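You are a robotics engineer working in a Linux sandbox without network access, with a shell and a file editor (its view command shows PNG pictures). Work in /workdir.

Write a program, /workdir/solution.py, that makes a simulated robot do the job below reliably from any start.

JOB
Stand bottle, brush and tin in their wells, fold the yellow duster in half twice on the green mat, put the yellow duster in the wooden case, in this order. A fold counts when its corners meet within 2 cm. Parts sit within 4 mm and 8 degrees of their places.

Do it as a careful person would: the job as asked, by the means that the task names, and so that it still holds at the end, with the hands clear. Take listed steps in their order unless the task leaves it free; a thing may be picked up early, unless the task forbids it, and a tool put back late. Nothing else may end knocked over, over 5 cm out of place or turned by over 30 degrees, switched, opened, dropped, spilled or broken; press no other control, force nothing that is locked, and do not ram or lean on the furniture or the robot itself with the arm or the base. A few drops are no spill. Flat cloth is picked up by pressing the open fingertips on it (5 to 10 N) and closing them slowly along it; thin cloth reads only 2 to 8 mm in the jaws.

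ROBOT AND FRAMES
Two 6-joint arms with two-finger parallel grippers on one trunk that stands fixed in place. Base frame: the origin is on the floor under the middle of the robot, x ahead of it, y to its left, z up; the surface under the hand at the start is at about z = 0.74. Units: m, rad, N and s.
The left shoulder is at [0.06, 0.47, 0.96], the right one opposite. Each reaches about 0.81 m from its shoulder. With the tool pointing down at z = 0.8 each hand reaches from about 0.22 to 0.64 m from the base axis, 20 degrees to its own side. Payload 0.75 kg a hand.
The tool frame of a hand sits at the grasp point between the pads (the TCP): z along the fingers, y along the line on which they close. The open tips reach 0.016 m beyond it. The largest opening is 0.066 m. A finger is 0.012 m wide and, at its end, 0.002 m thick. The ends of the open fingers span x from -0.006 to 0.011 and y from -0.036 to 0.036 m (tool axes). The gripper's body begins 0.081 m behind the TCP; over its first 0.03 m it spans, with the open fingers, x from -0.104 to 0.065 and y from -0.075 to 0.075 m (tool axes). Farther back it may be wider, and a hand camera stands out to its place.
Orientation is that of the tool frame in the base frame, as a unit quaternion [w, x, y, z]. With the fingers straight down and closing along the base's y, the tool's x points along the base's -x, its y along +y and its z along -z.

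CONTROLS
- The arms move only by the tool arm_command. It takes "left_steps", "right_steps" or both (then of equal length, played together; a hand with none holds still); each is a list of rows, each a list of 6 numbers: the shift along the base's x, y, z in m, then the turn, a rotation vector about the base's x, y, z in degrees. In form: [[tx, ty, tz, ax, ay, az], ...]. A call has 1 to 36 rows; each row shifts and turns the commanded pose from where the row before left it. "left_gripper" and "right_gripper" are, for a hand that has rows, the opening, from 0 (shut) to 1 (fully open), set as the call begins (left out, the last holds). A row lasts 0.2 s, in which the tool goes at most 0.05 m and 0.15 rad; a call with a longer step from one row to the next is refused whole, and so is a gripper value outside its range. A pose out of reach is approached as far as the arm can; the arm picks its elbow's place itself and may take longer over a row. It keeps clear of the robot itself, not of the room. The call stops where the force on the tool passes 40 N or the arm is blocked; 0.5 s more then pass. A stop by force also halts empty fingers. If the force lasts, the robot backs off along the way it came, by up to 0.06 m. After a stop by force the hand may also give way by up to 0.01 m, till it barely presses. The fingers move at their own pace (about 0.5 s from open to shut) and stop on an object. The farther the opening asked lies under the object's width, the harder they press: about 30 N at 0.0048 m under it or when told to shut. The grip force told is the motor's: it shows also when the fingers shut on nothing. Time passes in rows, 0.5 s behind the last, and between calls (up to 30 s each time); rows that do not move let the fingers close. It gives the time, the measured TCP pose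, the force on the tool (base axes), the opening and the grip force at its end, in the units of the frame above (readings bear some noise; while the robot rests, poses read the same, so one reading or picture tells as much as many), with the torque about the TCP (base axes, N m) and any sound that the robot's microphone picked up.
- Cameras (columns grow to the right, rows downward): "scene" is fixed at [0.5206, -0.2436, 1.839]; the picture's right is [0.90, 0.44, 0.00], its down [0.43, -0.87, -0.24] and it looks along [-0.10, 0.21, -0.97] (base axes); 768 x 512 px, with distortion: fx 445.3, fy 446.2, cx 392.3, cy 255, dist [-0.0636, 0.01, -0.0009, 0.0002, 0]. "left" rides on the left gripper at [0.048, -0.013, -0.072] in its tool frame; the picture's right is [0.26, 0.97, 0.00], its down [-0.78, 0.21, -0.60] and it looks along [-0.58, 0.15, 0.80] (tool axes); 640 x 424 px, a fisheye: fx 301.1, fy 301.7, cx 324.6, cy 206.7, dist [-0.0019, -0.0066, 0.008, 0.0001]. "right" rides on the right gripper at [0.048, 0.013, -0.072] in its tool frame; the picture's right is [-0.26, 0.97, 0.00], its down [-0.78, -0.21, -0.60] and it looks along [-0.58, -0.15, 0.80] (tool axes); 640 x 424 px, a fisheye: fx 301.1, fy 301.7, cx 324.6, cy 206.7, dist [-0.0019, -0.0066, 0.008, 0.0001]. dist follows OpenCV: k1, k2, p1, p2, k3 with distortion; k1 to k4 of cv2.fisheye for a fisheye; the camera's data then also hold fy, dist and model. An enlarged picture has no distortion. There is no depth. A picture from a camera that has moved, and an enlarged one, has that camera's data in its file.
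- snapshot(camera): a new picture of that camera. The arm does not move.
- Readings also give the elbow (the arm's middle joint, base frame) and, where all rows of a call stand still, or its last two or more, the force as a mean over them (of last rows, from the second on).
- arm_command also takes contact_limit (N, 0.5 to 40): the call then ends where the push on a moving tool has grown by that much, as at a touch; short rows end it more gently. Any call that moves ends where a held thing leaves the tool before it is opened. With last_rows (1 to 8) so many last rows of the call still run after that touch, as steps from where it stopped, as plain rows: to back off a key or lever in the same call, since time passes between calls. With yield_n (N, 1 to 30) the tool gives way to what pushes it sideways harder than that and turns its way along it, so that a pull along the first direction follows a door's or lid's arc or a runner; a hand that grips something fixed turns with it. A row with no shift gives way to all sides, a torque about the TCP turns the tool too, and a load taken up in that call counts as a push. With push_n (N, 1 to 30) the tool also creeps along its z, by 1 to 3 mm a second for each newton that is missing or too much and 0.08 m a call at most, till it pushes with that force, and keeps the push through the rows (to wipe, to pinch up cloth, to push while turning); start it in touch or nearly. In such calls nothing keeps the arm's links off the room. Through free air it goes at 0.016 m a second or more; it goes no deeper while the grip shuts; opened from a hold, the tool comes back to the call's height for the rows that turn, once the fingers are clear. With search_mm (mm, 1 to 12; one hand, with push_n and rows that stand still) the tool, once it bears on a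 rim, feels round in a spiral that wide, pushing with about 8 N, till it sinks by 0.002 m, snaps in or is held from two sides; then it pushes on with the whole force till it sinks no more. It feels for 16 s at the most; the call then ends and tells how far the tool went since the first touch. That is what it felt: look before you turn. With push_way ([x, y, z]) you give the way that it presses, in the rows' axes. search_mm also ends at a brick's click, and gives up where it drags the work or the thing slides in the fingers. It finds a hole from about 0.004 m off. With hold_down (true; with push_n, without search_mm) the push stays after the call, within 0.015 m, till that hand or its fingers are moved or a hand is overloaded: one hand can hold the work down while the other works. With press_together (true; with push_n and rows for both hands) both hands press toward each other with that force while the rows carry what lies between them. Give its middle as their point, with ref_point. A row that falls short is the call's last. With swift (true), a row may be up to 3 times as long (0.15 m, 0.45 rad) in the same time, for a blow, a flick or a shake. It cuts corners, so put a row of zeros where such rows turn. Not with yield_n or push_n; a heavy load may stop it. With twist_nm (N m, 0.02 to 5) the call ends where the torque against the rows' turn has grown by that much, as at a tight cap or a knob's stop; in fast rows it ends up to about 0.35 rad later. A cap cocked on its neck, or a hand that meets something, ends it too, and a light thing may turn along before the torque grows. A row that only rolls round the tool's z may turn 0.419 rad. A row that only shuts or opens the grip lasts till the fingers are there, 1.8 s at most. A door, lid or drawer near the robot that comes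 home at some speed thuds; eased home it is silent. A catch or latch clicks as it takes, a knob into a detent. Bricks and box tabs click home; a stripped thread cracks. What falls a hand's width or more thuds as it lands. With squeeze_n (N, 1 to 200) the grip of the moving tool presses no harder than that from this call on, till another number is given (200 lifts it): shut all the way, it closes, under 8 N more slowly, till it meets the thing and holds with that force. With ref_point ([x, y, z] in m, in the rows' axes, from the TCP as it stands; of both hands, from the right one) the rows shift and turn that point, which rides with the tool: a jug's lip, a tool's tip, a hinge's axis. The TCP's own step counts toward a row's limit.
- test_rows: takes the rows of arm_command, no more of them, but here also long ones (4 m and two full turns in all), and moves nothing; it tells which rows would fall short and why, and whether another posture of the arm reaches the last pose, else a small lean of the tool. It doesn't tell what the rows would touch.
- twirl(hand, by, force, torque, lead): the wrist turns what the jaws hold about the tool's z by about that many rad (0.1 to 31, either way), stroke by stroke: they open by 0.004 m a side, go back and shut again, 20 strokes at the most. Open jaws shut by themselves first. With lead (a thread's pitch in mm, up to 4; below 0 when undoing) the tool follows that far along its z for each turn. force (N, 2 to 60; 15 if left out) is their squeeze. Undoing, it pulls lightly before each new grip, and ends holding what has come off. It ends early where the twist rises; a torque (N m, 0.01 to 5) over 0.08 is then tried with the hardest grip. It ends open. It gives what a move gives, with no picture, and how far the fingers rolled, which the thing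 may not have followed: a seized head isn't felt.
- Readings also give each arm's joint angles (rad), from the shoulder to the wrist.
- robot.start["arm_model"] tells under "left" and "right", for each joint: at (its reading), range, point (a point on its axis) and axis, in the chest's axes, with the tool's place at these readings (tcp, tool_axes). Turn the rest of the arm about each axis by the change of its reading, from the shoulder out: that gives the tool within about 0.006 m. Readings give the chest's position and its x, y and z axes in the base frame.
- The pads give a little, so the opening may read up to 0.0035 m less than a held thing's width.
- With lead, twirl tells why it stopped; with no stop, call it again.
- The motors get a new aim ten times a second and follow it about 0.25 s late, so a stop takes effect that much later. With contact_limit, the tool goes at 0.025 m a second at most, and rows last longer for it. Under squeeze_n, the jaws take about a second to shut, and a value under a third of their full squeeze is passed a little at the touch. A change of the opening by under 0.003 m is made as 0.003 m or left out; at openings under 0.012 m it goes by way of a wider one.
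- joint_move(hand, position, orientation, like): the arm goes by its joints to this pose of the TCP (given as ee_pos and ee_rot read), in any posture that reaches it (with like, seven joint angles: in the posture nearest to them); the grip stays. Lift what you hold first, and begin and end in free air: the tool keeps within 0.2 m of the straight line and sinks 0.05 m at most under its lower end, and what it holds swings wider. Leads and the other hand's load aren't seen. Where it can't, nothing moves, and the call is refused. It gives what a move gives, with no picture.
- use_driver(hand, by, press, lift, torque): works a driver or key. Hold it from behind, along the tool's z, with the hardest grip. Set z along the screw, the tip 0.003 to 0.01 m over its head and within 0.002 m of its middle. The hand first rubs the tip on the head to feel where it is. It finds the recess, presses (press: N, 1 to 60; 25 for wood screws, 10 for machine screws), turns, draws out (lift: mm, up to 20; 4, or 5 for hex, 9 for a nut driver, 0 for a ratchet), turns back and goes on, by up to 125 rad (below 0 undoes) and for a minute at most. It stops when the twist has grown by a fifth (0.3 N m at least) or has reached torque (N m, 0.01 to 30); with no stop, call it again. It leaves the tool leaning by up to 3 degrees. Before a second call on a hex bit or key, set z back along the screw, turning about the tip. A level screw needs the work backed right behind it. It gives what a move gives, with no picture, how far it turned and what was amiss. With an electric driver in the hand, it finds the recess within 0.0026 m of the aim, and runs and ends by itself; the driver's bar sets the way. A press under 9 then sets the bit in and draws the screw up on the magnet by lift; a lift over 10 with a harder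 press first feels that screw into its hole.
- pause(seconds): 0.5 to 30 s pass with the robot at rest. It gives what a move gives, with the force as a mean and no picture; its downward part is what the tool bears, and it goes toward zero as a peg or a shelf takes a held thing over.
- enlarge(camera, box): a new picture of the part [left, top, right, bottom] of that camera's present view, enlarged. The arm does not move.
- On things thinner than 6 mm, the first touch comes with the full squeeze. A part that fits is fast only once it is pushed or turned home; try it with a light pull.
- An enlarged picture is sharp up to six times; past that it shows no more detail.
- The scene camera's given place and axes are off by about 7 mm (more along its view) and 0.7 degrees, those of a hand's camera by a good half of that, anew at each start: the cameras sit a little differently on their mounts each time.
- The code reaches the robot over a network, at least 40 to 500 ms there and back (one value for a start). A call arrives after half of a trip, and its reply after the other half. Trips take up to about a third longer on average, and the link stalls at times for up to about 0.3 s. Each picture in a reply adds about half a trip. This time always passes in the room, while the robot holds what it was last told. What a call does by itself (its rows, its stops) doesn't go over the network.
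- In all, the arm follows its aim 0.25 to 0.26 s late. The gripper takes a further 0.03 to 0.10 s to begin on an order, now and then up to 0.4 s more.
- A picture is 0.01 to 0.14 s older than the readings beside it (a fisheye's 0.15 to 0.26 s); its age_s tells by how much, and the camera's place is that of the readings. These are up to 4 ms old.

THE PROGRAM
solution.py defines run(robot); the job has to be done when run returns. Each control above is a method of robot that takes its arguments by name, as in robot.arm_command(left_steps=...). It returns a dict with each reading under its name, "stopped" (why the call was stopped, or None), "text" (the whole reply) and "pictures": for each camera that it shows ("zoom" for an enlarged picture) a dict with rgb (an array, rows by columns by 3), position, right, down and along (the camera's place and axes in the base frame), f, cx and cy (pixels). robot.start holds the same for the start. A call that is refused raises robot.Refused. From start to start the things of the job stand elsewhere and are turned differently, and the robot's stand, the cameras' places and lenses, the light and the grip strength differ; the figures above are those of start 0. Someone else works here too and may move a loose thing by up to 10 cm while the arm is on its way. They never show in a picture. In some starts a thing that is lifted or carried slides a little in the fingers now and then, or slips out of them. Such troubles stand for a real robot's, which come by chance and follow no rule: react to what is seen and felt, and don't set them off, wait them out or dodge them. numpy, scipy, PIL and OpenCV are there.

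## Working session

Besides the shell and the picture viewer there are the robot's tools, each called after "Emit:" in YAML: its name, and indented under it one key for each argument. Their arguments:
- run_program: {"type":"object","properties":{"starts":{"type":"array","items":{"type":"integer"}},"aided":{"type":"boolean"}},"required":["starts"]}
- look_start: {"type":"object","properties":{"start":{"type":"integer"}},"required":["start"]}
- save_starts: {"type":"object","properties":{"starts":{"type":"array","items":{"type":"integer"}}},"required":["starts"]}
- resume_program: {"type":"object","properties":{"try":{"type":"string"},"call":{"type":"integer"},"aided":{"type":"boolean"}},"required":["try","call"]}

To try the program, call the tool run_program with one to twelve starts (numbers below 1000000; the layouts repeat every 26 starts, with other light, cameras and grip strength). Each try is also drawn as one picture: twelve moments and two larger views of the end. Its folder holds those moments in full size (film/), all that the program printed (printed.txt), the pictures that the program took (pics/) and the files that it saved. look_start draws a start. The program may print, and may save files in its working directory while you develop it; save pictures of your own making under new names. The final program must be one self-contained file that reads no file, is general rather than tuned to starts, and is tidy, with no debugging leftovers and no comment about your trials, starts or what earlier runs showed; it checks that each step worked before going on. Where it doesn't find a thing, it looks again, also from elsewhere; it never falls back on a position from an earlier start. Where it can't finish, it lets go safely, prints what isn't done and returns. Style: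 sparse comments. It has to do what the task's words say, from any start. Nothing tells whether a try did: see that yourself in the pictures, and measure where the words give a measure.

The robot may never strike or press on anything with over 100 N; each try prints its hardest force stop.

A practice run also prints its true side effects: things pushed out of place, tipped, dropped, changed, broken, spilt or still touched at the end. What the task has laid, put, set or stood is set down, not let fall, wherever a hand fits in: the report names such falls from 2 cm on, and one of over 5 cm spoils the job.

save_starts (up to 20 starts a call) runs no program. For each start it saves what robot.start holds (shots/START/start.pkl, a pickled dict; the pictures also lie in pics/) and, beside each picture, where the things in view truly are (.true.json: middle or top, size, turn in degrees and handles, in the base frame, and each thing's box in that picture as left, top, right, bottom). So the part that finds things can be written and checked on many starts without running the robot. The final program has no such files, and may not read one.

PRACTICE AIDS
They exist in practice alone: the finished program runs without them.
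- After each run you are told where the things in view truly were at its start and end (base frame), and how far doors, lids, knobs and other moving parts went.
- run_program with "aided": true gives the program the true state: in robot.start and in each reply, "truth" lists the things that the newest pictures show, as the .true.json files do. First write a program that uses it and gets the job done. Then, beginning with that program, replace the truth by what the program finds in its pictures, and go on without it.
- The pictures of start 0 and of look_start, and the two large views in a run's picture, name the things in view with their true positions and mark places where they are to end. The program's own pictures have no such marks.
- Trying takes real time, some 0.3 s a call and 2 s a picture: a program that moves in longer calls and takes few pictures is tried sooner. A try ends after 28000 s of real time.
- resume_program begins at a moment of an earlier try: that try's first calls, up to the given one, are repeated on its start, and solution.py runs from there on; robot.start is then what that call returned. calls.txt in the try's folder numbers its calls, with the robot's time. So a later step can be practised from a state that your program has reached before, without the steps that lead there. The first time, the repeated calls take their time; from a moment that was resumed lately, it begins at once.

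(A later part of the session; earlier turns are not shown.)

```bash
cd /workdir && cat src/c_fit.py src/d_survey.py
```

```text
# ---------------------------------------------------------------- fitting shapes to pictures

def tones(rgb):
    """Log red/green, log green/blue and log brightness."""
    v = np.log(np.asarray(rgb, np.float32) + 6)
    return np.stack([v[..., 0] - v[..., 1], v[..., 1] - v[..., 2], v.mean(-1)], -1)


def sample(image, pixels):
    uv = np.asarray(pixels, np.float32)
    grid = uv.reshape(len(uv), -1, 2)
    out = cv2.remap(image, grid[..., 0], grid[..., 1], cv2.INTER_LINEAR, borderMode=cv2.BORDER_REPLICATE)
    return out.reshape(uv.shape[:-1] + image.shape[2:])


class Edges:
    """Points on a shape's edges, with their direction, a way into the shape and the tone step to expect."""

    def __init__(self):
        self.parts = []

    def add(self, points, along, inward, step, keep=True, either=0):
        rows = np.hstack([np.broadcast_to(v, points.shape) for v in (points, along, inward, step, either)])
        self.parts.append(rows[np.broadcast_to(keep, len(rows))])

    def table(self):
        return np.split(np.vstack(self.parts), [3, 6, 9], 1)


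def strength(change, step):
    """A change of tone, weighed by the step expected and by the weights for a step either way."""
    return (change * step[..., :3]).sum(-1) + norm(change * step[..., 3:])


class Fit:
    def __init__(self, pose, info, share, count, error):
        self.pose, self.info, self.share, self.count, self.error = pose, info, share, count, error


def seen_edges(pic, shape, pose, hidden):
    points, along, inward, step = shape(pose.inv() @ pic.pose.p).table()
    uv = pic.project(pose @ points)
    t = unit(pic.project(pose @ (points + 1e-4 * along)) - uv)
    n = t[:, ::-1] * [-1, 1]
    n *= np.sign(((pic.project(pose @ (points + 1e-4 * inward)) - uv) * n).sum(1))[:, None]
    keep = pic.holds(uv, 4) & ((pose @ points - pic.pose.p) @ pic.pose.R[:, 2] > 0.01)
    if hidden is not None:
        keep &= sample(hidden, uv) == 0
    return points[keep], uv[keep], n[keep], step[keep]


def pixel_slopes(pic, pose, points, uv, spread):
    return np.stack([pic.project(pose.nudged(s * 1e-3) @ points) - uv for s in spread.T], -1) * 1e3


def search_shape(pic, shape, pose, spread, hidden):
    """Cross-entropy search, coarse to fine, for the pose whose edges show the expected contrast."""
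    rng = np.random.default_rng(0)
    k = spread.shape[1]
    mean, cov = np.zeros(k), np.eye(k)
    for _ in range(7):
        at = pose.nudged(spread @ mean)
        points, uv, n, step = seen_edges(pic, shape, at, hidden)
        if len(points) < 12:
            break
        few = slice(None, None, len(points) // 160 + 1)
        points, uv, n, step = points[few], uv[few], n[few], step[few]
        slopes = pixel_slopes(pic, at, points, uv, spread)
        tries = rng.multivariate_normal(np.zeros(k), cov, 900)
        moves = np.einsum("ijk,mk->mij", slopes, tries)
        scale = np.clip(0.5 * np.sqrt(((moves * n).sum(-1) ** 2).mean()), 1.5, 12)
        image = tones(cv2.GaussianBlur(pic.rgb, (0, 0), scale / 2))
        contrast = sample(image, uv + moves + scale * n) - sample(image, uv + moves - scale * n)
        score = np.clip(strength(contrast, step), -0.3, 1).mean(1) - 0.002 * ((tries + mean) ** 2).sum(1)
        best = tries[np.argsort(-score)[:40]]
        mean, cov = mean + best.mean(0), 0.8 * np.cov(best.T).reshape(k, k) + 0.12 * cov
    return mean


def match_edges(image, uv, n, step, reach):
    """Offset along each normal of the nearest edge with the expected tone step; NaN where there is none."""
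    s = np.arange(-reach - 2, reach + 2.25, 0.5)
    line = uv[:, None] + s[:, None] * n[:, None]
    side = n[:, None, ::-1] * [-1, 1]
    rgb = sum(sample(image, line + d * side) for d in (-1.5, -0.5, 0.5, 1.5)) / 4
    tone = tones(rgb)
    contrast = strength(tone[:, 8:] - tone[:, :-8], step[:, None])
    slope = norm(rgb[:, 6:-2] - rgb[:, 2:-6])
    s = s[4:-4]
    peak = (slope[:, 1:-1] >= slope[:, :-2]) & (slope[:, 1:-1] > slope[:, 2:]) & (contrast[:, 1:-1] > 0.35)
    worth = np.minimum(contrast, 1.5) * np.sqrt(slope) * np.exp(-0.7 * (s / reach) ** 2)
    i, rows = np.where(peak, worth[:, 1:-1], -1).argmax(1) + 1, np.arange(len(uv))
    a, b, c = slope[rows, i - 1], slope[rows, i], slope[rows, i + 1]
    return np.where(peak.any(1), s[i] + 0.25 * (c - a) / np.maximum(2 * b - a - c, 1e-6), np.nan)


def fit_shape(pic, shape, pose, spread, hidden=None, search=True):
    """Fit a shape to a picture. The columns of spread are the likely shifts and turns of its pose."""
    spread = np.diag(spread) if np.ndim(spread) == 1 else spread
    spread = spread[:, norm(spread.T) > 0]
    u = search_shape(pic, shape, pose, spread, hidden) if search else np.zeros(spread.shape[1])
    image = cv2.GaussianBlur(pic.rgb.astype(np.float32), (0, 0), 0.7)
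    for reach in (6, 4, 3, 2.5):
        at = pose.nudged(spread @ u)
        points, uv, n, step = seen_edges(pic, shape, at, hidden)
        offset = match_edges(image, uv, n, step, reach) if len(points) else np.zeros(0)
        found = np.isfinite(offset)
        if found.sum() < 8:
            return Fit(pose, np.zeros((6, 6)), 0.0, 0, np.inf)
        full = np.einsum("ijk,ij->ik", pixel_slopes(pic, at, points, uv, np.eye(6) * 0.01), n)[found] * 100
        slopes, offset, du = full @ spread, offset[found], np.zeros(len(u))
        for width in np.array([1, 0.6, 0.4, 0.3]) * reach:
            weight = 0.25 / (1 + ((offset - slopes @ du) / width) ** 2) ** 2
            normal = slopes.T @ (slopes * weight[:, None]) + np.eye(len(u))
            du = np.linalg.solve(normal, slopes.T @ (weight * offset) - u)
        u = u + du
    left = np.abs(offset - slopes @ du)
    good = left < 1.5
    return Fit(pose.nudged(spread @ u), full.T @ (full * weight[:, None]), good.sum() / len(points),
               int(good.sum()), np.sqrt(np.mean(np.minimum(left, 1.5) ** 2)))


def sway(pic, pose, shift, turn):
    """The spread of a shape's seeming pose that comes from an uncertain camera."""
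    spread = np.diag([shift] * 3 + [turn] * 3)
    spread[:3, 3:] = turn * np.cross(np.eye(3), pose.p - pic.pose.p).T
    return spread


# ---------------------------------------------------------------- shapes of the case and the parts

CASE_HALF, CASE_HIGH, WALL, FLOOR = np.array([0.13, 0.105]), 0.028, 0.006, 0.005
INSERT_X, INSERT_TOP = 0.0672, 0.019
WELL_X = 0.097
WELL_Y = {"bottle": 0.0735, "brush": 0.0019, "tin": -0.0716}
PLAY = 0.0013
BOTTLE_R, TIN_R = 0.016, 0.02
BRUSH_HALF = np.array([0.04, 0.015])

WOOD_ON_MAT = np.array([3.0, 0, 0])
FOAM_ON_WOOD = np.array([-3.0, -2.5, -0.8])
LIGHTER = np.array([0, 0, 4.0])


def ring(radius, z, n=40):
    a = np.arange(n) * 2 * np.pi / n
    out = np.c_[np.cos(a), np.sin(a), 0 * a]
    return out * radius + UP * z, np.cross(UP, out), out


def rectangle(half, z, gap=0.004, trim=0.003):
    rows = []
    for k in range(4):
        out, along = flat(k * np.pi / 2), flat((k + 1) * np.pi / 2)
        length = half[1 - k % 2] - trim
        for s in np.linspace(-length, length, int(2 * length / gap) + 1):
            rows.append([out * half[k % 2] + along * s + UP * z, along, out])
    return np.array(rows).transpose(1, 0, 2)


def grazing(eye, points, along, out, radius):
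    """The outline of a rounded edge whose axis runs through the points."""
    n = unit(np.cross(along, points - eye))
    n *= np.sign((n * out).sum(1))[:, None]
    return points + radius * n, n


RIM = rectangle(CASE_HALF - WALL / 2, CASE_HIGH - WALL / 2, 0.003, 0.008)
FOOT = rectangle(CASE_HALF - WALL / 2, WALL / 2, 0.004, 0.008)
INSERT_HALF = np.array([(CASE_HALF[0] - WALL - INSERT_X) / 2, CASE_HALF[1] - WALL])
INSERT = rectangle(INSERT_HALF, INSERT_TOP, 0.002)
WELL_RIMS = {"bottle": ring(BOTTLE_R + PLAY, INSERT_TOP, 56), "tin": ring(TIN_R + PLAY, INSERT_TOP, 64),
             "brush": rectangle(BRUSH_HALF[::-1] + PLAY, INSERT_TOP, 0.002)}


def facing(eye, points, out):
    return (unit(eye - points) * out).sum(1)


def case_shape(eye, filled=()):
    edges = Edges()
    points, along, out = RIM
    outline, n = grazing(eye, points, along, out, WALL / 2)
    edges.add(outline, along, -n, WOOD_ON_MAT, facing(eye, outline, out) < -0.02)
    points, along, out = FOOT
    edges.add(grazing(eye, points, along, -UP, WALL / 2)[0], along, UP, WOOD_ON_MAT, facing(eye, points, out) > 0.1)

    def at_level(points, z):
        return points + (eye - points) * ((z - points[:, 2]) / (eye[2] - points[:, 2]))[:, None]

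    def over_rim(points):
        return (np.abs(at_level(points, CASE_HIGH - 0.001)[:, :2]) < CASE_HALF - WALL + 1e-4).all(1)

    points, along, out = INSERT
    points = points + [INSERT_X + INSERT_HALF[0], 0, 0]
    front = (out[:, 0] < -0.5) & (facing(eye, points, out) > 0)
    edges.add(points, along, -out, FOAM_ON_WOOD, ~front & over_rim(points))
    edges.add(points, along, -out, LIGHTER, front & (facing(eye, points, out) > 0.2) & over_rim(points))
    points = points - UP * (INSERT_TOP - FLOOR)
    edges.add(points, along, UP, FOAM_ON_WOOD, front & over_rim(points))

    for name, (points, along, out) in WELL_RIMS.items():
        if name in filled:
            continue
        middle = np.array([WELL_X, WELL_Y[name], 0])

        def within(p):
            if name == "brush":
                return (np.abs(p - middle)[:, :2] < BRUSH_HALF[::-1] + PLAY).all(1)
            return norm((p - middle)[:, :2]) < norm(points[0, :2])

        top = points + middle
        low = top - UP * (INSERT_TOP - FLOOR)
        on_floor = within(at_level(top, FLOOR))
        edges.add(top, along, out, FOAM_ON_WOOD, on_floor & over_rim(top))
        edges.add(top, along, out, LIGHTER, ~on_floor & (np.abs(facing(eye, top, out)) > 0.2) & over_rim(top))
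        edges.add(low, along, out, FOAM_ON_WOOD, within(at_level(low, INSERT_TOP)) & over_rim(low))
    return edges


BLUE, RED = np.array([-1.0, -1.0, 0]), np.array([1.6, -0.4, 0])
PALE_WOOD, ANY_STEP = np.array([0, 1.0, 0.4]), np.array([2.0, 2.0, 1.2])
LABEL, SHOULDER_Z, NECK_R, CAP_R, CAP_Z = (0.0175, 0.0535), 0.057, 0.0085, 0.0096, (0.0695, 0.084)
LID_R, BRUSH_ROUND, PAD = 0.018, 0.003, 0.01


def bottle_shape(eye):
    edges = Edges()

    def past_cap(points):
        line = points[:, None] + unit(eye - points)[:, None] * np.linspace(0.002, 0.05, 17)[:, None]
        return ~((norm(line[..., :2]) < CAP_R + 0.001) & (line[..., 2] > CAP_Z[0]) & (line[..., 2] < CAP_Z[1])).any(1)

    for z, inward in ((0.002, UP), (LABEL[0], -UP), (LABEL[1], UP)):
        points, along, out = ring(BOTTLE_R + 0.0002, z, 56)
        edges.add(points, along, inward, BLUE, facing(eye, points, out) > 0.12)
    points, along, out = ring(BOTTLE_R, SHOULDER_Z, 56)
    slope = np.array([SHOULDER_Z - CAP_Z[0], NECK_R - BOTTLE_R])
    seen = (facing(eye, points, out) < 0) & (facing(eye, points, -slope[0] * out - slope[1] * UP) > 0)
    edges.add(points, along, -out, BLUE, seen & past_cap(points), ANY_STEP)
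    points, along, out = ring(CAP_R, CAP_Z[0], 40)
    edges.add(points, along, -UP, BLUE - LIGHTER / 4, facing(eye, points, out) > 0.03)
    points, along, out = ring(CAP_R, CAP_Z[1], 40)
    edges.add(points, along, out, BLUE - LIGHTER / 2, facing(eye, points, out) < 0.03)
    return edges


def tin_shape(eye):
    edges = Edges()
    points, along, out = ring(LID_R, 0.034, 72)
    edges.add(points, along, -out, RED, eye[2] > 0.034)
    return edges


def glaring_tin_shape(eye):
    edges = Edges()
    points, along, out = ring(TIN_R - 0.0006, 0.0335, 72)
    edges.add(points, along, -out, [0, -1.0, 1.5], eye[2] > 0.034)
    return edges


def brush_shape(eye):
    edges = Edges()
    middle, half = UP * 0.019, np.r_[BRUSH_HALF - [0.0006, 0.0003], 0.019] - BRUSH_ROUND
    for k in range(3):
        along, u, v = np.roll(np.eye(3), -k, 0)
        for a, b in ((u, v), (u, -v), (-u, v), (-u, -v)):
            points = middle + (a + b) * half + along * np.linspace(-half[k], half[k], int(half[k] / 0.001))[:, None]
            outline, n = grazing(eye, points, along, a + b, BRUSH_ROUND)
            edges.add(outline, along, -n, PALE_WOOD, (n @ a > 0) & (n @ b > 0), ANY_STEP)
    return edges


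def flanks(edges, eye, radius, low, high, step):
    """The straight outlines of a cylinder about the z axis."""
    axis = UP * np.arange(low + 0.001, high, 0.0015)[:, None]
    for sign in (-1, 1):
        outline, n = grazing(eye, axis, UP, sign * np.cross(UP, eye), radius)
        edges.add(outline, UP, -n, step, either=ANY_STEP)
    return edges


def fallen_bottle_shape(eye):
    edges = bottle_shape(eye)
    for radius, low, high, step in [(BOTTLE_R, 0.002, LABEL[0], BLUE), (BOTTLE_R, *LABEL, LIGHTER / 4),
                                    (CAP_R, *CAP_Z, LIGHTER / 4)]:
        flanks(edges, eye, radius, low, high, step)
    return edges


def fallen_tin_shape(eye):
    edges = flanks(tin_shape(eye), eye, TIN_R, 0, 0.034, 0)
    for z, inward in ((0, UP), (0.034, -UP)):
        points, along, out = ring(TIN_R, z, 72)
        edges.add(points, along, inward, 0, (facing(eye, points, out) > 0) == (inward @ (eye - UP * z) > 0), ANY_STEP)
    return edges


def fallen_brush_shape(eye):
    edges = brush_shape(eye)
    points, along, out = rectangle(BRUSH_HALF - 0.001, PAD, 0.001, 0.005)
    edges.add(points, along, UP, LIGHTER / 2 - RED, facing(eye, points, out) > 0.3)
    return edges


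# ---------------------------------------------------------------- finding the case, and surveying the robot on it

def corners_of(middle, half):
    signs = np.array([[a, b, c] for a in (-1, 1) for b in (-1, 1) for c in (-1, 1)])
    return np.asarray(middle, float) + signs * half


class TopView:
    """A picture redrawn on a level plane; rows run along x, columns along y."""

    def __init__(self, pic, low, high, z, cell):
        self.low, self.z, self.cell = np.array(low[:2], float), z, cell
        x, y = np.meshgrid(np.arange(low[0], high[0], cell), np.arange(low[1], high[1], cell), indexing="ij")
        self.points = np.stack([x, y, 0 * x + z], -1)
        self.pixels = pic.project(self.points)
        self.seen = pic.holds(self.pixels) & ((self.points - pic.pose.p) @ pic.pose.R[:, 2] > 0)
        self.rgb = sample(pic.rgb, self.pixels)

    def point(self, column, row):
        return np.r_[self.low + self.cell * np.array([row, column]), self.z]


def case_guesses(pic):
    view = TopView(pic, [0.1, -0.5], [0.9, 0.75], TABLE + INSERT_TOP, 0.004)
    red, warm, _ = tones(cv2.GaussianBlur(view.rgb, (0, 0), 0.7)).transpose(2, 0, 1)
    green = np.clip((0.1 - red) / 0.12, 0, 1)
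    wood = np.clip((red + warm - 0.42) / 0.2, 0, 1) * np.clip((red - 0.15) / 0.1, 0, 1)
    foam = (1 - green) * np.clip((0.62 - red - warm) / 0.15, 0, 1)
    x, y = np.mgrid[-46:47, -46:47] * view.cell
    found = []
    for yaw in np.radians(np.arange(0, 360, 10)):
        u, v = x * np.cos(yaw) + y * np.sin(yaw), y * np.cos(yaw) - x * np.sin(yaw)
        out = np.maximum(np.abs(u) - CASE_HALF[0], np.abs(v) - CASE_HALF[1])
        holes = (np.abs(u - WELL_X) < 0.019) & (np.abs(v) < 0.092)
        zones = [(1 - wood, (out > 0.005) & (out < 0.02)), (wood, (out < -0.008) & (u < INSERT_X - 0.006)),
                 (foam, (out < -WALL) & (u > INSERT_X) & ~holes)]
        score = sum(cv2.filter2D(m * view.seen, -1, (z / z.sum()).astype(np.float32), borderType=0) for m, z in zones)
        _, best, _, at = cv2.minMaxLoc(score)
        found.append((best, Pose(at_height(view.point(*at), TABLE), rot_z(yaw))))
    return [pose for _, pose in sorted(found, key=lambda f: -f[0])[:4]]


def level_spread(shift, turn):
    return np.array([shift, shift, 0, 0, 0, turn])


def finger_shape(eye):
    edges = Edges()
    lines = [([5.9, 28.1, 3], [-11.5, 32.9, -45], 22, [1, 0, 0]), ([14, 30.7, 3], [19.7, 42.7, -25], 22, [-1, 0, 0]),
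             ([5.9, 28.1, 3], [14, 28.1, 3], 8, [0, 0, -1])]
    for mirror in ([1e-3, 1e-3, 1e-3], [1e-3, -1e-3, 1e-3]):
        for a, b, n, inward in lines:
            points = np.linspace(a, b, n + 2)[1:-1] * mirror
            edges.add(points, unit(points[1] - points[0]), inward, -0.6 * LIGHTER)
    return edges


def finger_mask(pic, width, grow=0.002):
    """Where the fingers hide the view of their hand's camera."""
    mask = np.zeros(pic.rgb.shape[:2], np.uint8)
    blade = np.array([[-1.5, 0, 16], [8.5, 0, 16], [8.5, 2, 16], [-17, 0, -58], [-17, 25, -58], [19, 0, -40],
                      [19, 22, -40]]) / 1e3
    root = corners_of([0.009, 0.015, -0.053], [0.026, 0.012, 0.008])
    for mirror in ([1, 1, 1], [1, -1, 1]):
        for part in (blade, root):
            points = (part + [0, width / 2, 0]) * mirror
            points = (points[:, None] + corners_of([0, 0, 0], grow)).reshape(-1, 3)
            hull = cv2.convexHull(np.clip(pic.project(pic.tool @ points), -3e3, 3e3).astype(np.int32))
            cv2.fillConvexPoly(mask, hull, 255)
    return mask


class Survey:
    """Joint offsets, camera mounts and the case's place, adjusted together to all sights of the case."""

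    SPREAD = np.r_[([0.015, 0.008, 0.008, 0.04, 0.02, 0.03] + [0.003] * 3 + [0.005] * 3) * 2,
                   [0.005] * 3, [0.008] * 3, 0.05, 0.05, 0.2]

    def __init__(self, rig, case):
        self.rig, self.first, self.case = rig, case, case
        self.sights, self.u = [], np.zeros(len(self.SPREAD))

    def add(self, pic, fit, arm=None, fingers=False):
        axes = np.kron(np.eye(2), pic.pose.R)
        doubt = np.linalg.inv(axes.T @ fit.info @ axes + np.eye(6)) + np.diag([0.0005] * 3 + [0.001] * 3) ** 2
        weights = np.linalg.cholesky(np.linalg.inv(doubt)).T
        self.sights.append((arm, arm and pic.q, fingers, pic.pose.inv() @ fit.pose, weights))

    def unpack(self, u):
        x = u * self.SPREAD
        return ({arm: x[12 * i:12 * i + 12] for i, arm in enumerate(self.rig.arms)},
                self.rig.overview.told.nudged(x[24:30]), self.first.nudged(np.r_[x[30:32], 0, 0, 0, x[32]]))

    def misfit(self, u):
        errors, overview, case = self.unpack(u)
        out = [u]
        for arm, q, fingers, seen, weights in self.sights:
            camera = arm.mount.nudged(errors[arm][6:]) if arm else overview
            if arm and not fingers:
                camera = forward(arm.side, q + errors[arm][:6]) @ camera
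            out.append(weights @ seen.gap(camera.inv() @ (Pose() if fingers else case)))
        return np.concatenate(out)

    def solve(self):
        self.u = least_squares(self.misfit, self.u, loss="soft_l1", f_scale=2.5, max_nfev=12).x
        errors, self.rig.overview.pose, self.case = self.unpack(self.u)
        for arm, x in errors.items():
            arm.q = arm.q + x[:6] - arm.offsets
            arm.offsets, arm.mount_error = x[:6], x[6:]

    def views(self, arm, count=5):
        """Reachable poses, as unlike as can be, from which the hand sees the case."""
        rng = np.random.default_rng(0)
        options = []
        for _ in range(700):
            axes = tool_axes(rng.uniform(-1.7, 1.7), rng.uniform(-0.15, 0.5)) @ rot_z(rng.uniform(-0.3, 0.3))
            sight = axes @ arm.mount.R @ unit(np.array([0, -0.33, 1]))
            eye = self.case @ [0.02, 0, 0] + rng.uniform(-0.04, 0.04, 3) * [1, 1, 0]
            eye = eye + sight * rng.uniform(0.21, 0.3) / min(sight[2], -0.1)
            pose = Pose(eye - axes @ arm.mount.p, axes)
            q = inverse(arm.side, pose)
            if slack(q) > 0.1 and pose.p[2] > TABLE + 0.14 and pose.p[0] > 0.27 and sight[2] < -0.55:
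                options.append(q)
        options, chosen = np.array(options), []
        while len(options) and len(chosen) < count:
            others = np.array(chosen or [options.mean(0)])
            chosen.append(options[norm(options[:, None] - others).min(1).argmax()])
        return [forward(arm.side, q) for q in sorted(chosen, key=lambda q: q[5])]

    def sight(self, arm, pose):
        self.rig.travel({arm: pose}, rest=1)
        pic = arm.look()
        fit = fit_shape(pic, finger_shape, pic.tool, sway(pic, pic.tool, 0.003, 0.004))
        if fit.share > 0.8:
            self.add(pic, fit, arm, fingers=True)
        fit = fit_shape(pic, case_shape, self.case, sway(pic, self.case, 0.008, 0.045), pic.hidden)
        if fit.share > 0.55 and fit.count > 150:
            self.add(pic, fit, arm)
            return True
        return False

    def run(self):
        pic = self.rig.look(self.case @ corners_of([0, 0, 0.015], [0.15, 0.12, 0.015]))
        fit = fit_shape(pic, case_shape, self.case, sway(pic, self.case, 0.005, 0.008))
        if fit.share > 0.4:
            self.add(pic, fit)
        for arm in self.rig.arms[::-1]:
            seen = 0
            for count in (5, 8):
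                seen += sum(self.sight(arm, pose) for pose in self.views(arm, count))
                self.solve()
                if seen >= 3:
                    break
            print('survey', seen)  #dev
            self.rig.park(arm)
        return self.case


def find_case(rig):
    for pic in rig.lookouts(rig.left):
        fits = [fit_shape(pic, case_shape, pose, level_spread(0.008, 0.08), pic.hidden) for pose in case_guesses(pic)]
        best = max(fits, key=lambda fit: fit.share * (fit.count > 40))
        if best.share > 0.4:
            return best.pose
    raise Trouble("the case is not in sight")
```

```bash
cd /workdir && cat src/e_parts.py src/h_job.py
```

```text
# ---------------------------------------------------------------- room for the hand

def lattice(low, high, gap):
    axes = [np.linspace(a, b, int((b - a) / gap) + 2) for a, b in zip(low, high)]
    points = np.stack(np.meshgrid(*axes), -1).reshape(-1, 3)
    return points[((points == low) | (points == high)).any(1)]


HAND_BODY = np.vstack([lattice([-0.04, -0.075, -0.15], [0.04, 0.075, -0.081], 0.026),
                       lattice([-0.104, -0.028, -0.16], [-0.04, 0.028, -0.081], 0.026),
                       lattice([0.03, -0.025, -0.11], [0.065, 0.025, -0.065], 0.02)])
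FINGER = np.array([[x, y, z] for z in np.r_[16:-20:-5, -28:-65:-12]
                   for x in np.linspace(np.interp(z, [-58, 16], [-17, -1.5]), np.interp(z, [-40, 16], [19, 8.5]), 3)
                   for y in (0, np.interp(z, [-40, 16], [22, 2]))]) / 1e3


def hand_points(width):
    finger = FINGER + [0, width / 2, 0]
    return np.vstack([HAND_BODY, finger, finger * [1, -1, 1]])


class Solid:
    """An upright prism with rounded sides, standing on the origin of its pose."""

    def __init__(self, pose, half, height, radius=0.0):
        self.pose, self.half, self.height, self.radius = pose, np.array(half), height, radius

    def distance(self, points):
        p = (points - self.pose.p) @ self.pose.R
        side = np.abs(p[..., :2]) - self.half
        side = norm(side.clip(0)) + side.max(-1).clip(None, 0) - self.radius
        top = np.abs(p[..., 2] - self.height / 2) - self.height / 2
        return np.hypot(side.clip(0), top.clip(0)) + np.maximum(side, top).clip(None, 0)


FURNITURE = [Solid(Pose(), [0.18, 0.8], 0.86), Solid(Pose(), [2, 2], TABLE - 0.006)]


def case_solids(case):
    x, y = CASE_HALF - WALL / 2
    return [Solid(case @ Pose([k * x, 0, 0]), [WALL / 2, y], CASE_HIGH) for k in (-1, 1)] + \
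           [Solid(case @ Pose([0, k * y, 0]), [x, WALL / 2], CASE_HIGH) for k in (-1, 1)]


def room(poses, points, solids):
    """The least gap between points that ride on the poses and the solids."""
    points = np.vstack([pose @ points for pose in poses])
    return min(solid.distance(points).min() for solid in solids + FURNITURE)


def rolled(pose, angle):
    return Pose(pose.p, rot(np.cross(UP, pose.R[:, 1]) * angle) @ pose.R)


# ---------------------------------------------------------------- the parts

YAWS = np.arange(24) * np.pi / 12
ON_SIDE, ON_END = rot([np.pi / 2, 0, 0]), rot_y(np.pi / 2)


def cover(pic, points):
    """Mark what lies behind a convex thing as hidden."""
    if ((points - pic.pose.p) @ pic.pose.R[:, 2]).max() > 0:
        cv2.fillConvexPoly(pic.hidden, cv2.convexHull(np.clip(pic.project(points), -3e3, 3e3).astype(np.int32)), 255)


def fallen(pose):
    return pose.lean > 0.6


class Part:
    """A thing that goes into a well. Its pose is that of its foot; a long one lies along its x."""

    def __init__(self, name, shapes, fallen_shape, half, radius, height, hold, mark):
        self.name, self.shapes, self.fallen_shape = name, shapes, fallen_shape
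        self.half, self.radius, self.height, self.hold, self.mark = np.array(half), radius, height, hold, mark
        self.width, self.round, self.middle = 2 * (half[1] + radius), radius > 0, UP * min(hold, height / 2)
        self.pose, self.seated = None, False
        self.well = Pose([WELL_X, WELL_Y[name], FLOOR], rot_z(np.pi / 2))
        rims = [ring(radius, z, 12) if self.round else rectangle(self.half, z, 0.015, 0) for z in (0, height / 2, height)]
        self.points = np.vstack([rim[0] for rim in rims])

    @property
    def solid(self):
        return Solid(self.pose, self.half, self.height, self.radius)

    def hull(self, pose):
        return pose @ (self.points + unit(self.points * [1, 1, 0]) * 0.002)

    def span(self, hand):
        return self.width if self.round else np.ptp(self.points @ hand.R[:, 1])

    def resting(self, R, spot):
        """Its pose with these axes and its middle over the spot."""
        return Pose(spot - R @ self.middle * [1, 1, 0] - UP * (self.points @ R.T)[:, 2].min(), R)

    def alike(self, pose):
        """The poses in which it looks the same as in this one."""
        return [pose @ Pose(R=rot_z(a)) for a in (YAWS if self.round else YAWS[::12])]

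    def like(self, pose, other):
        """The pose, among those that look the same, that is turned most like the other."""
        turn = wrap((pose.inv() @ other).yaw)
        return pose @ Pose(R=rot_z(turn if self.round else turn - wrap(turn, np.pi)))

    def grasps(self):
        """The hand's poses on it as it is now, in its own frame, each with its tilt."""
        if not fallen(self.pose):
            return [(tilt, Pose(UP * self.hold - axes @ [0.003, 0, 0.004], axes))
                    for tilt in np.radians([0, 8, 16, 24, 32, 40, -8, -16]) for axes in [tool_axes(0, tilt)]]
        level = [axis for axis in self.pose.R.T[1:2 if self.round else 3] if abs(axis[2]) < 0.7]
        return [(tilt / 3, self.pose.inv() @ Pose(self.pose @ self.middle - axes @ [0.003, 0, 0.008], axes))
                for axis in level for side in (-1, 1) for tilt in np.radians(np.arange(-50, 60, 10))
                for axes in [tool_axes(heading(axis) + side * np.pi / 2, tilt)]]

    def fit(self, pic, pose, spread):
        shapes = [self.fallen_shape] if fallen(pose) else self.shapes
        fits = [fit_shape(pic, shape, pose, spread, pic.hidden) for shape in shapes]
        return next((fit for fit in fits if fit.share > 0.6), max(fits, key=lambda fit: fit.share))

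    def spot(self, pic, near, shift, turn, doubt=0.006):
        """The fit of its shape near a pose, and the pose found, resting in the same way."""
        fit = self.fit(pic, near, np.hstack([np.diag(level_spread(shift, turn)), sway(pic, near, 0.003, doubt)]))
        R = near.R if self.round and not fallen(near) else rot_z(heading(fit.pose.R @ near.R[0])) @ near.R
        return fit, Pose(fit.pose @ (UP * self.hold) - R @ UP * self.hold, R)

    def guesses(self, pic, low, high):
        """Places where a patch of the part's size and colour stands out on all sides."""
        cue, z, inner, outer = self.mark
        view = TopView(pic, low, high, TABLE + z, 0.002)
        feature = cue(*sample(tones(cv2.GaussianBlur(pic.rgb, (0, 0), 1)), view.pixels).transpose(2, 0, 1))
        clear = view.seen & (sample(pic.hidden, view.pixels) == 0)
        x, y = np.mgrid[-28:29, -28:29] * view.cell
        found = []
        for yaw in [0.0] if self.round else np.arange(12) * np.pi / 12:
            u, v = x * np.cos(yaw) + y * np.sin(yaw), y * np.cos(yaw) - x * np.sin(yaw)
            out = np.hypot(u, v) - self.radius if self.round else np.maximum(np.abs(u) - self.half[0], np.abs(v) - self.half[1])
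            sector = np.round(np.arctan2(v / self.width, u / (self.half[0] + self.radius) / 2) * 4 / np.pi) % 8
            inside, around = ((out > a) & (out < b) for a, b in (inner, outer))
            zones = [inside] + [around & (sector == k) for k in range(8)]
            inside, *around = [cv2.filter2D(feature, -1, np.float32(zone / zone.sum())) for zone in zones]
            steps = np.sort(inside - around, 0)
            score = (0.3 * steps[0] + 0.4 * steps[1] + 0.3 * steps[2]) * clear
            peaks = np.argwhere((score == cv2.dilate(score, np.ones((21, 21)))) & (score > 0.07))
            found += [(score[i, j], Pose(at_height(view.point(j, i), TABLE), rot_z(yaw))) for i, j in peaks]
        best = []
        for score, pose in sorted(found, key=lambda f: -f[0]):
            if len(best) < 3 and all(norm(pose.p - other.p) > 0.02 for other in best):
                best.append(pose)
        return best

    def find(self, pic, low, high, closer, floor, upset):
        """Where it is in that area, or None. closer takes a picture of a place, and floor tells the height there."""
        found = []
        for guess in self.guesses(pic, low, high):
            view = closer(guess.p)
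            tries = [(Pose(at_height(guess.p, floor(guess.p)), guess.R), 0.003, 0.1)]
            if upset:
                spot = pic.on_plane(pic.project(guess.p + UP * self.mark[1]), TABLE + self.width)
                tries += [(self.resting(rot_z(yaw) @ R, at_height(spot, floor(spot))), 0.012, 0.2) for yaw in YAWS[::2]
                          for R in ([ON_END] if self.round else [ON_SIDE, ON_SIDE @ ON_SIDE, ON_END])]
            for i, (near, shift, turn) in enumerate(tries):
                fit, pose = self.spot(view, near, shift, turn, 0.003)
                if fit.share > 0.4 and fit.count > 14:
                    score = fit.share - 1 / np.sqrt(fit.count) + 0.05 * (i == 0)
                    found.append((score, Pose(at_height(pose.p, near.p[2]), pose.R)))
            upset and (keep(view, f'upset{self.name}{len(found)}', guess=guess.p), print('upset', mm(guess.p)[:2], [('%.2f' % s, round(np.degrees(p.lean))) for s, p in sorted(found, key=lambda f: -f[0])[:4]]))  #dev
            if found and (not upset or max(score for score, _ in found) > 0.6):
                break
        return max(found, key=lambda option: option[0])[1] if found else None


def all_parts():
    blue = lambda red, warm, light: 3 * np.clip(-0.1 - red - warm, 0, 0.7)
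    pale = lambda red, warm, light: 3 * np.minimum(red, 0.1) + 2 * warm + 1.2 * light
    lid = lambda red, warm, light: red - 1.5 * warm + 1.2 * light
    return [Part("bottle", [bottle_shape], fallen_bottle_shape, [0, 0], BOTTLE_R, 0.084, 0.04,
                 (blue, 0.06, (-0.008, 0.001), (0.01, 0.02))),
            Part("brush", [brush_shape], fallen_brush_shape, BRUSH_HALF, 0, 0.038, 0.029,
                 (pale, 0.038, (-0.012, -0.002), (0.002, 0.014))),
            Part("tin", [tin_shape, glaring_tin_shape], fallen_tin_shape, [0, 0], TIN_R, 0.034, 0.027,
                 (lid, 0.034, (-0.01, -0.002), (0.003, 0.01)))]


# ---------------------------------------------------------------- the job

PARKING = Pose([0.4, 0.52, TABLE])


def job(rig, todo):
    """Does the steps, and strikes each from the list when it is done."""
    bench = Bench(rig, Survey(rig, find_case(rig)).run())
    bench.see_case()
    home = bench.case
    bench.locate(bench.parts)
    bench.bring(bench.working_place(), 0.02)
    for part in bench.parts:
        bench.handle(part)
        todo.pop(0)

    bench.bring(PARKING, 0.02)
    duster = Duster(rig)
    edge, inward = duster.fold()
    todo.pop(0)
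    duster.stow(edge, inward, bench.case)
    bench.cloth = duster_in(bench.case, bench.look_into(bench.case))

    bench.bring(home, 0.005)
    print('HOME', mm(bench.case.p - home.p)[:2], '%.1f' % np.degrees(bench.case.yaw - home.yaw)); rig.where = home.p; gaps(rig, 'END', home.yaw - np.pi / 2, ALL)  #dev
    todo.pop()
    rig.park()
    if duster_in(bench.case, rig.look(bench.case @ corners_of([0, 0, 0.015], [0.2, 0.17, 0.015]))) is None:
        raise Trouble("the duster is not seen inside the case")
    todo.pop()


def run(robot):
    rig = Rig(robot)
    todo = [f"stand the {part.name} in its well" for part in all_parts()]
    todo += ["fold the duster twice", "put the duster in the case", "bring the case back to its place"]
    try:
        job(rig, todo)
    except (Trouble, robot.Refused) as trouble:
        rig.let_go()
        rig.park()
        print(f"Stopped: {trouble}. Not done: {'; '.join(todo)}.")
```

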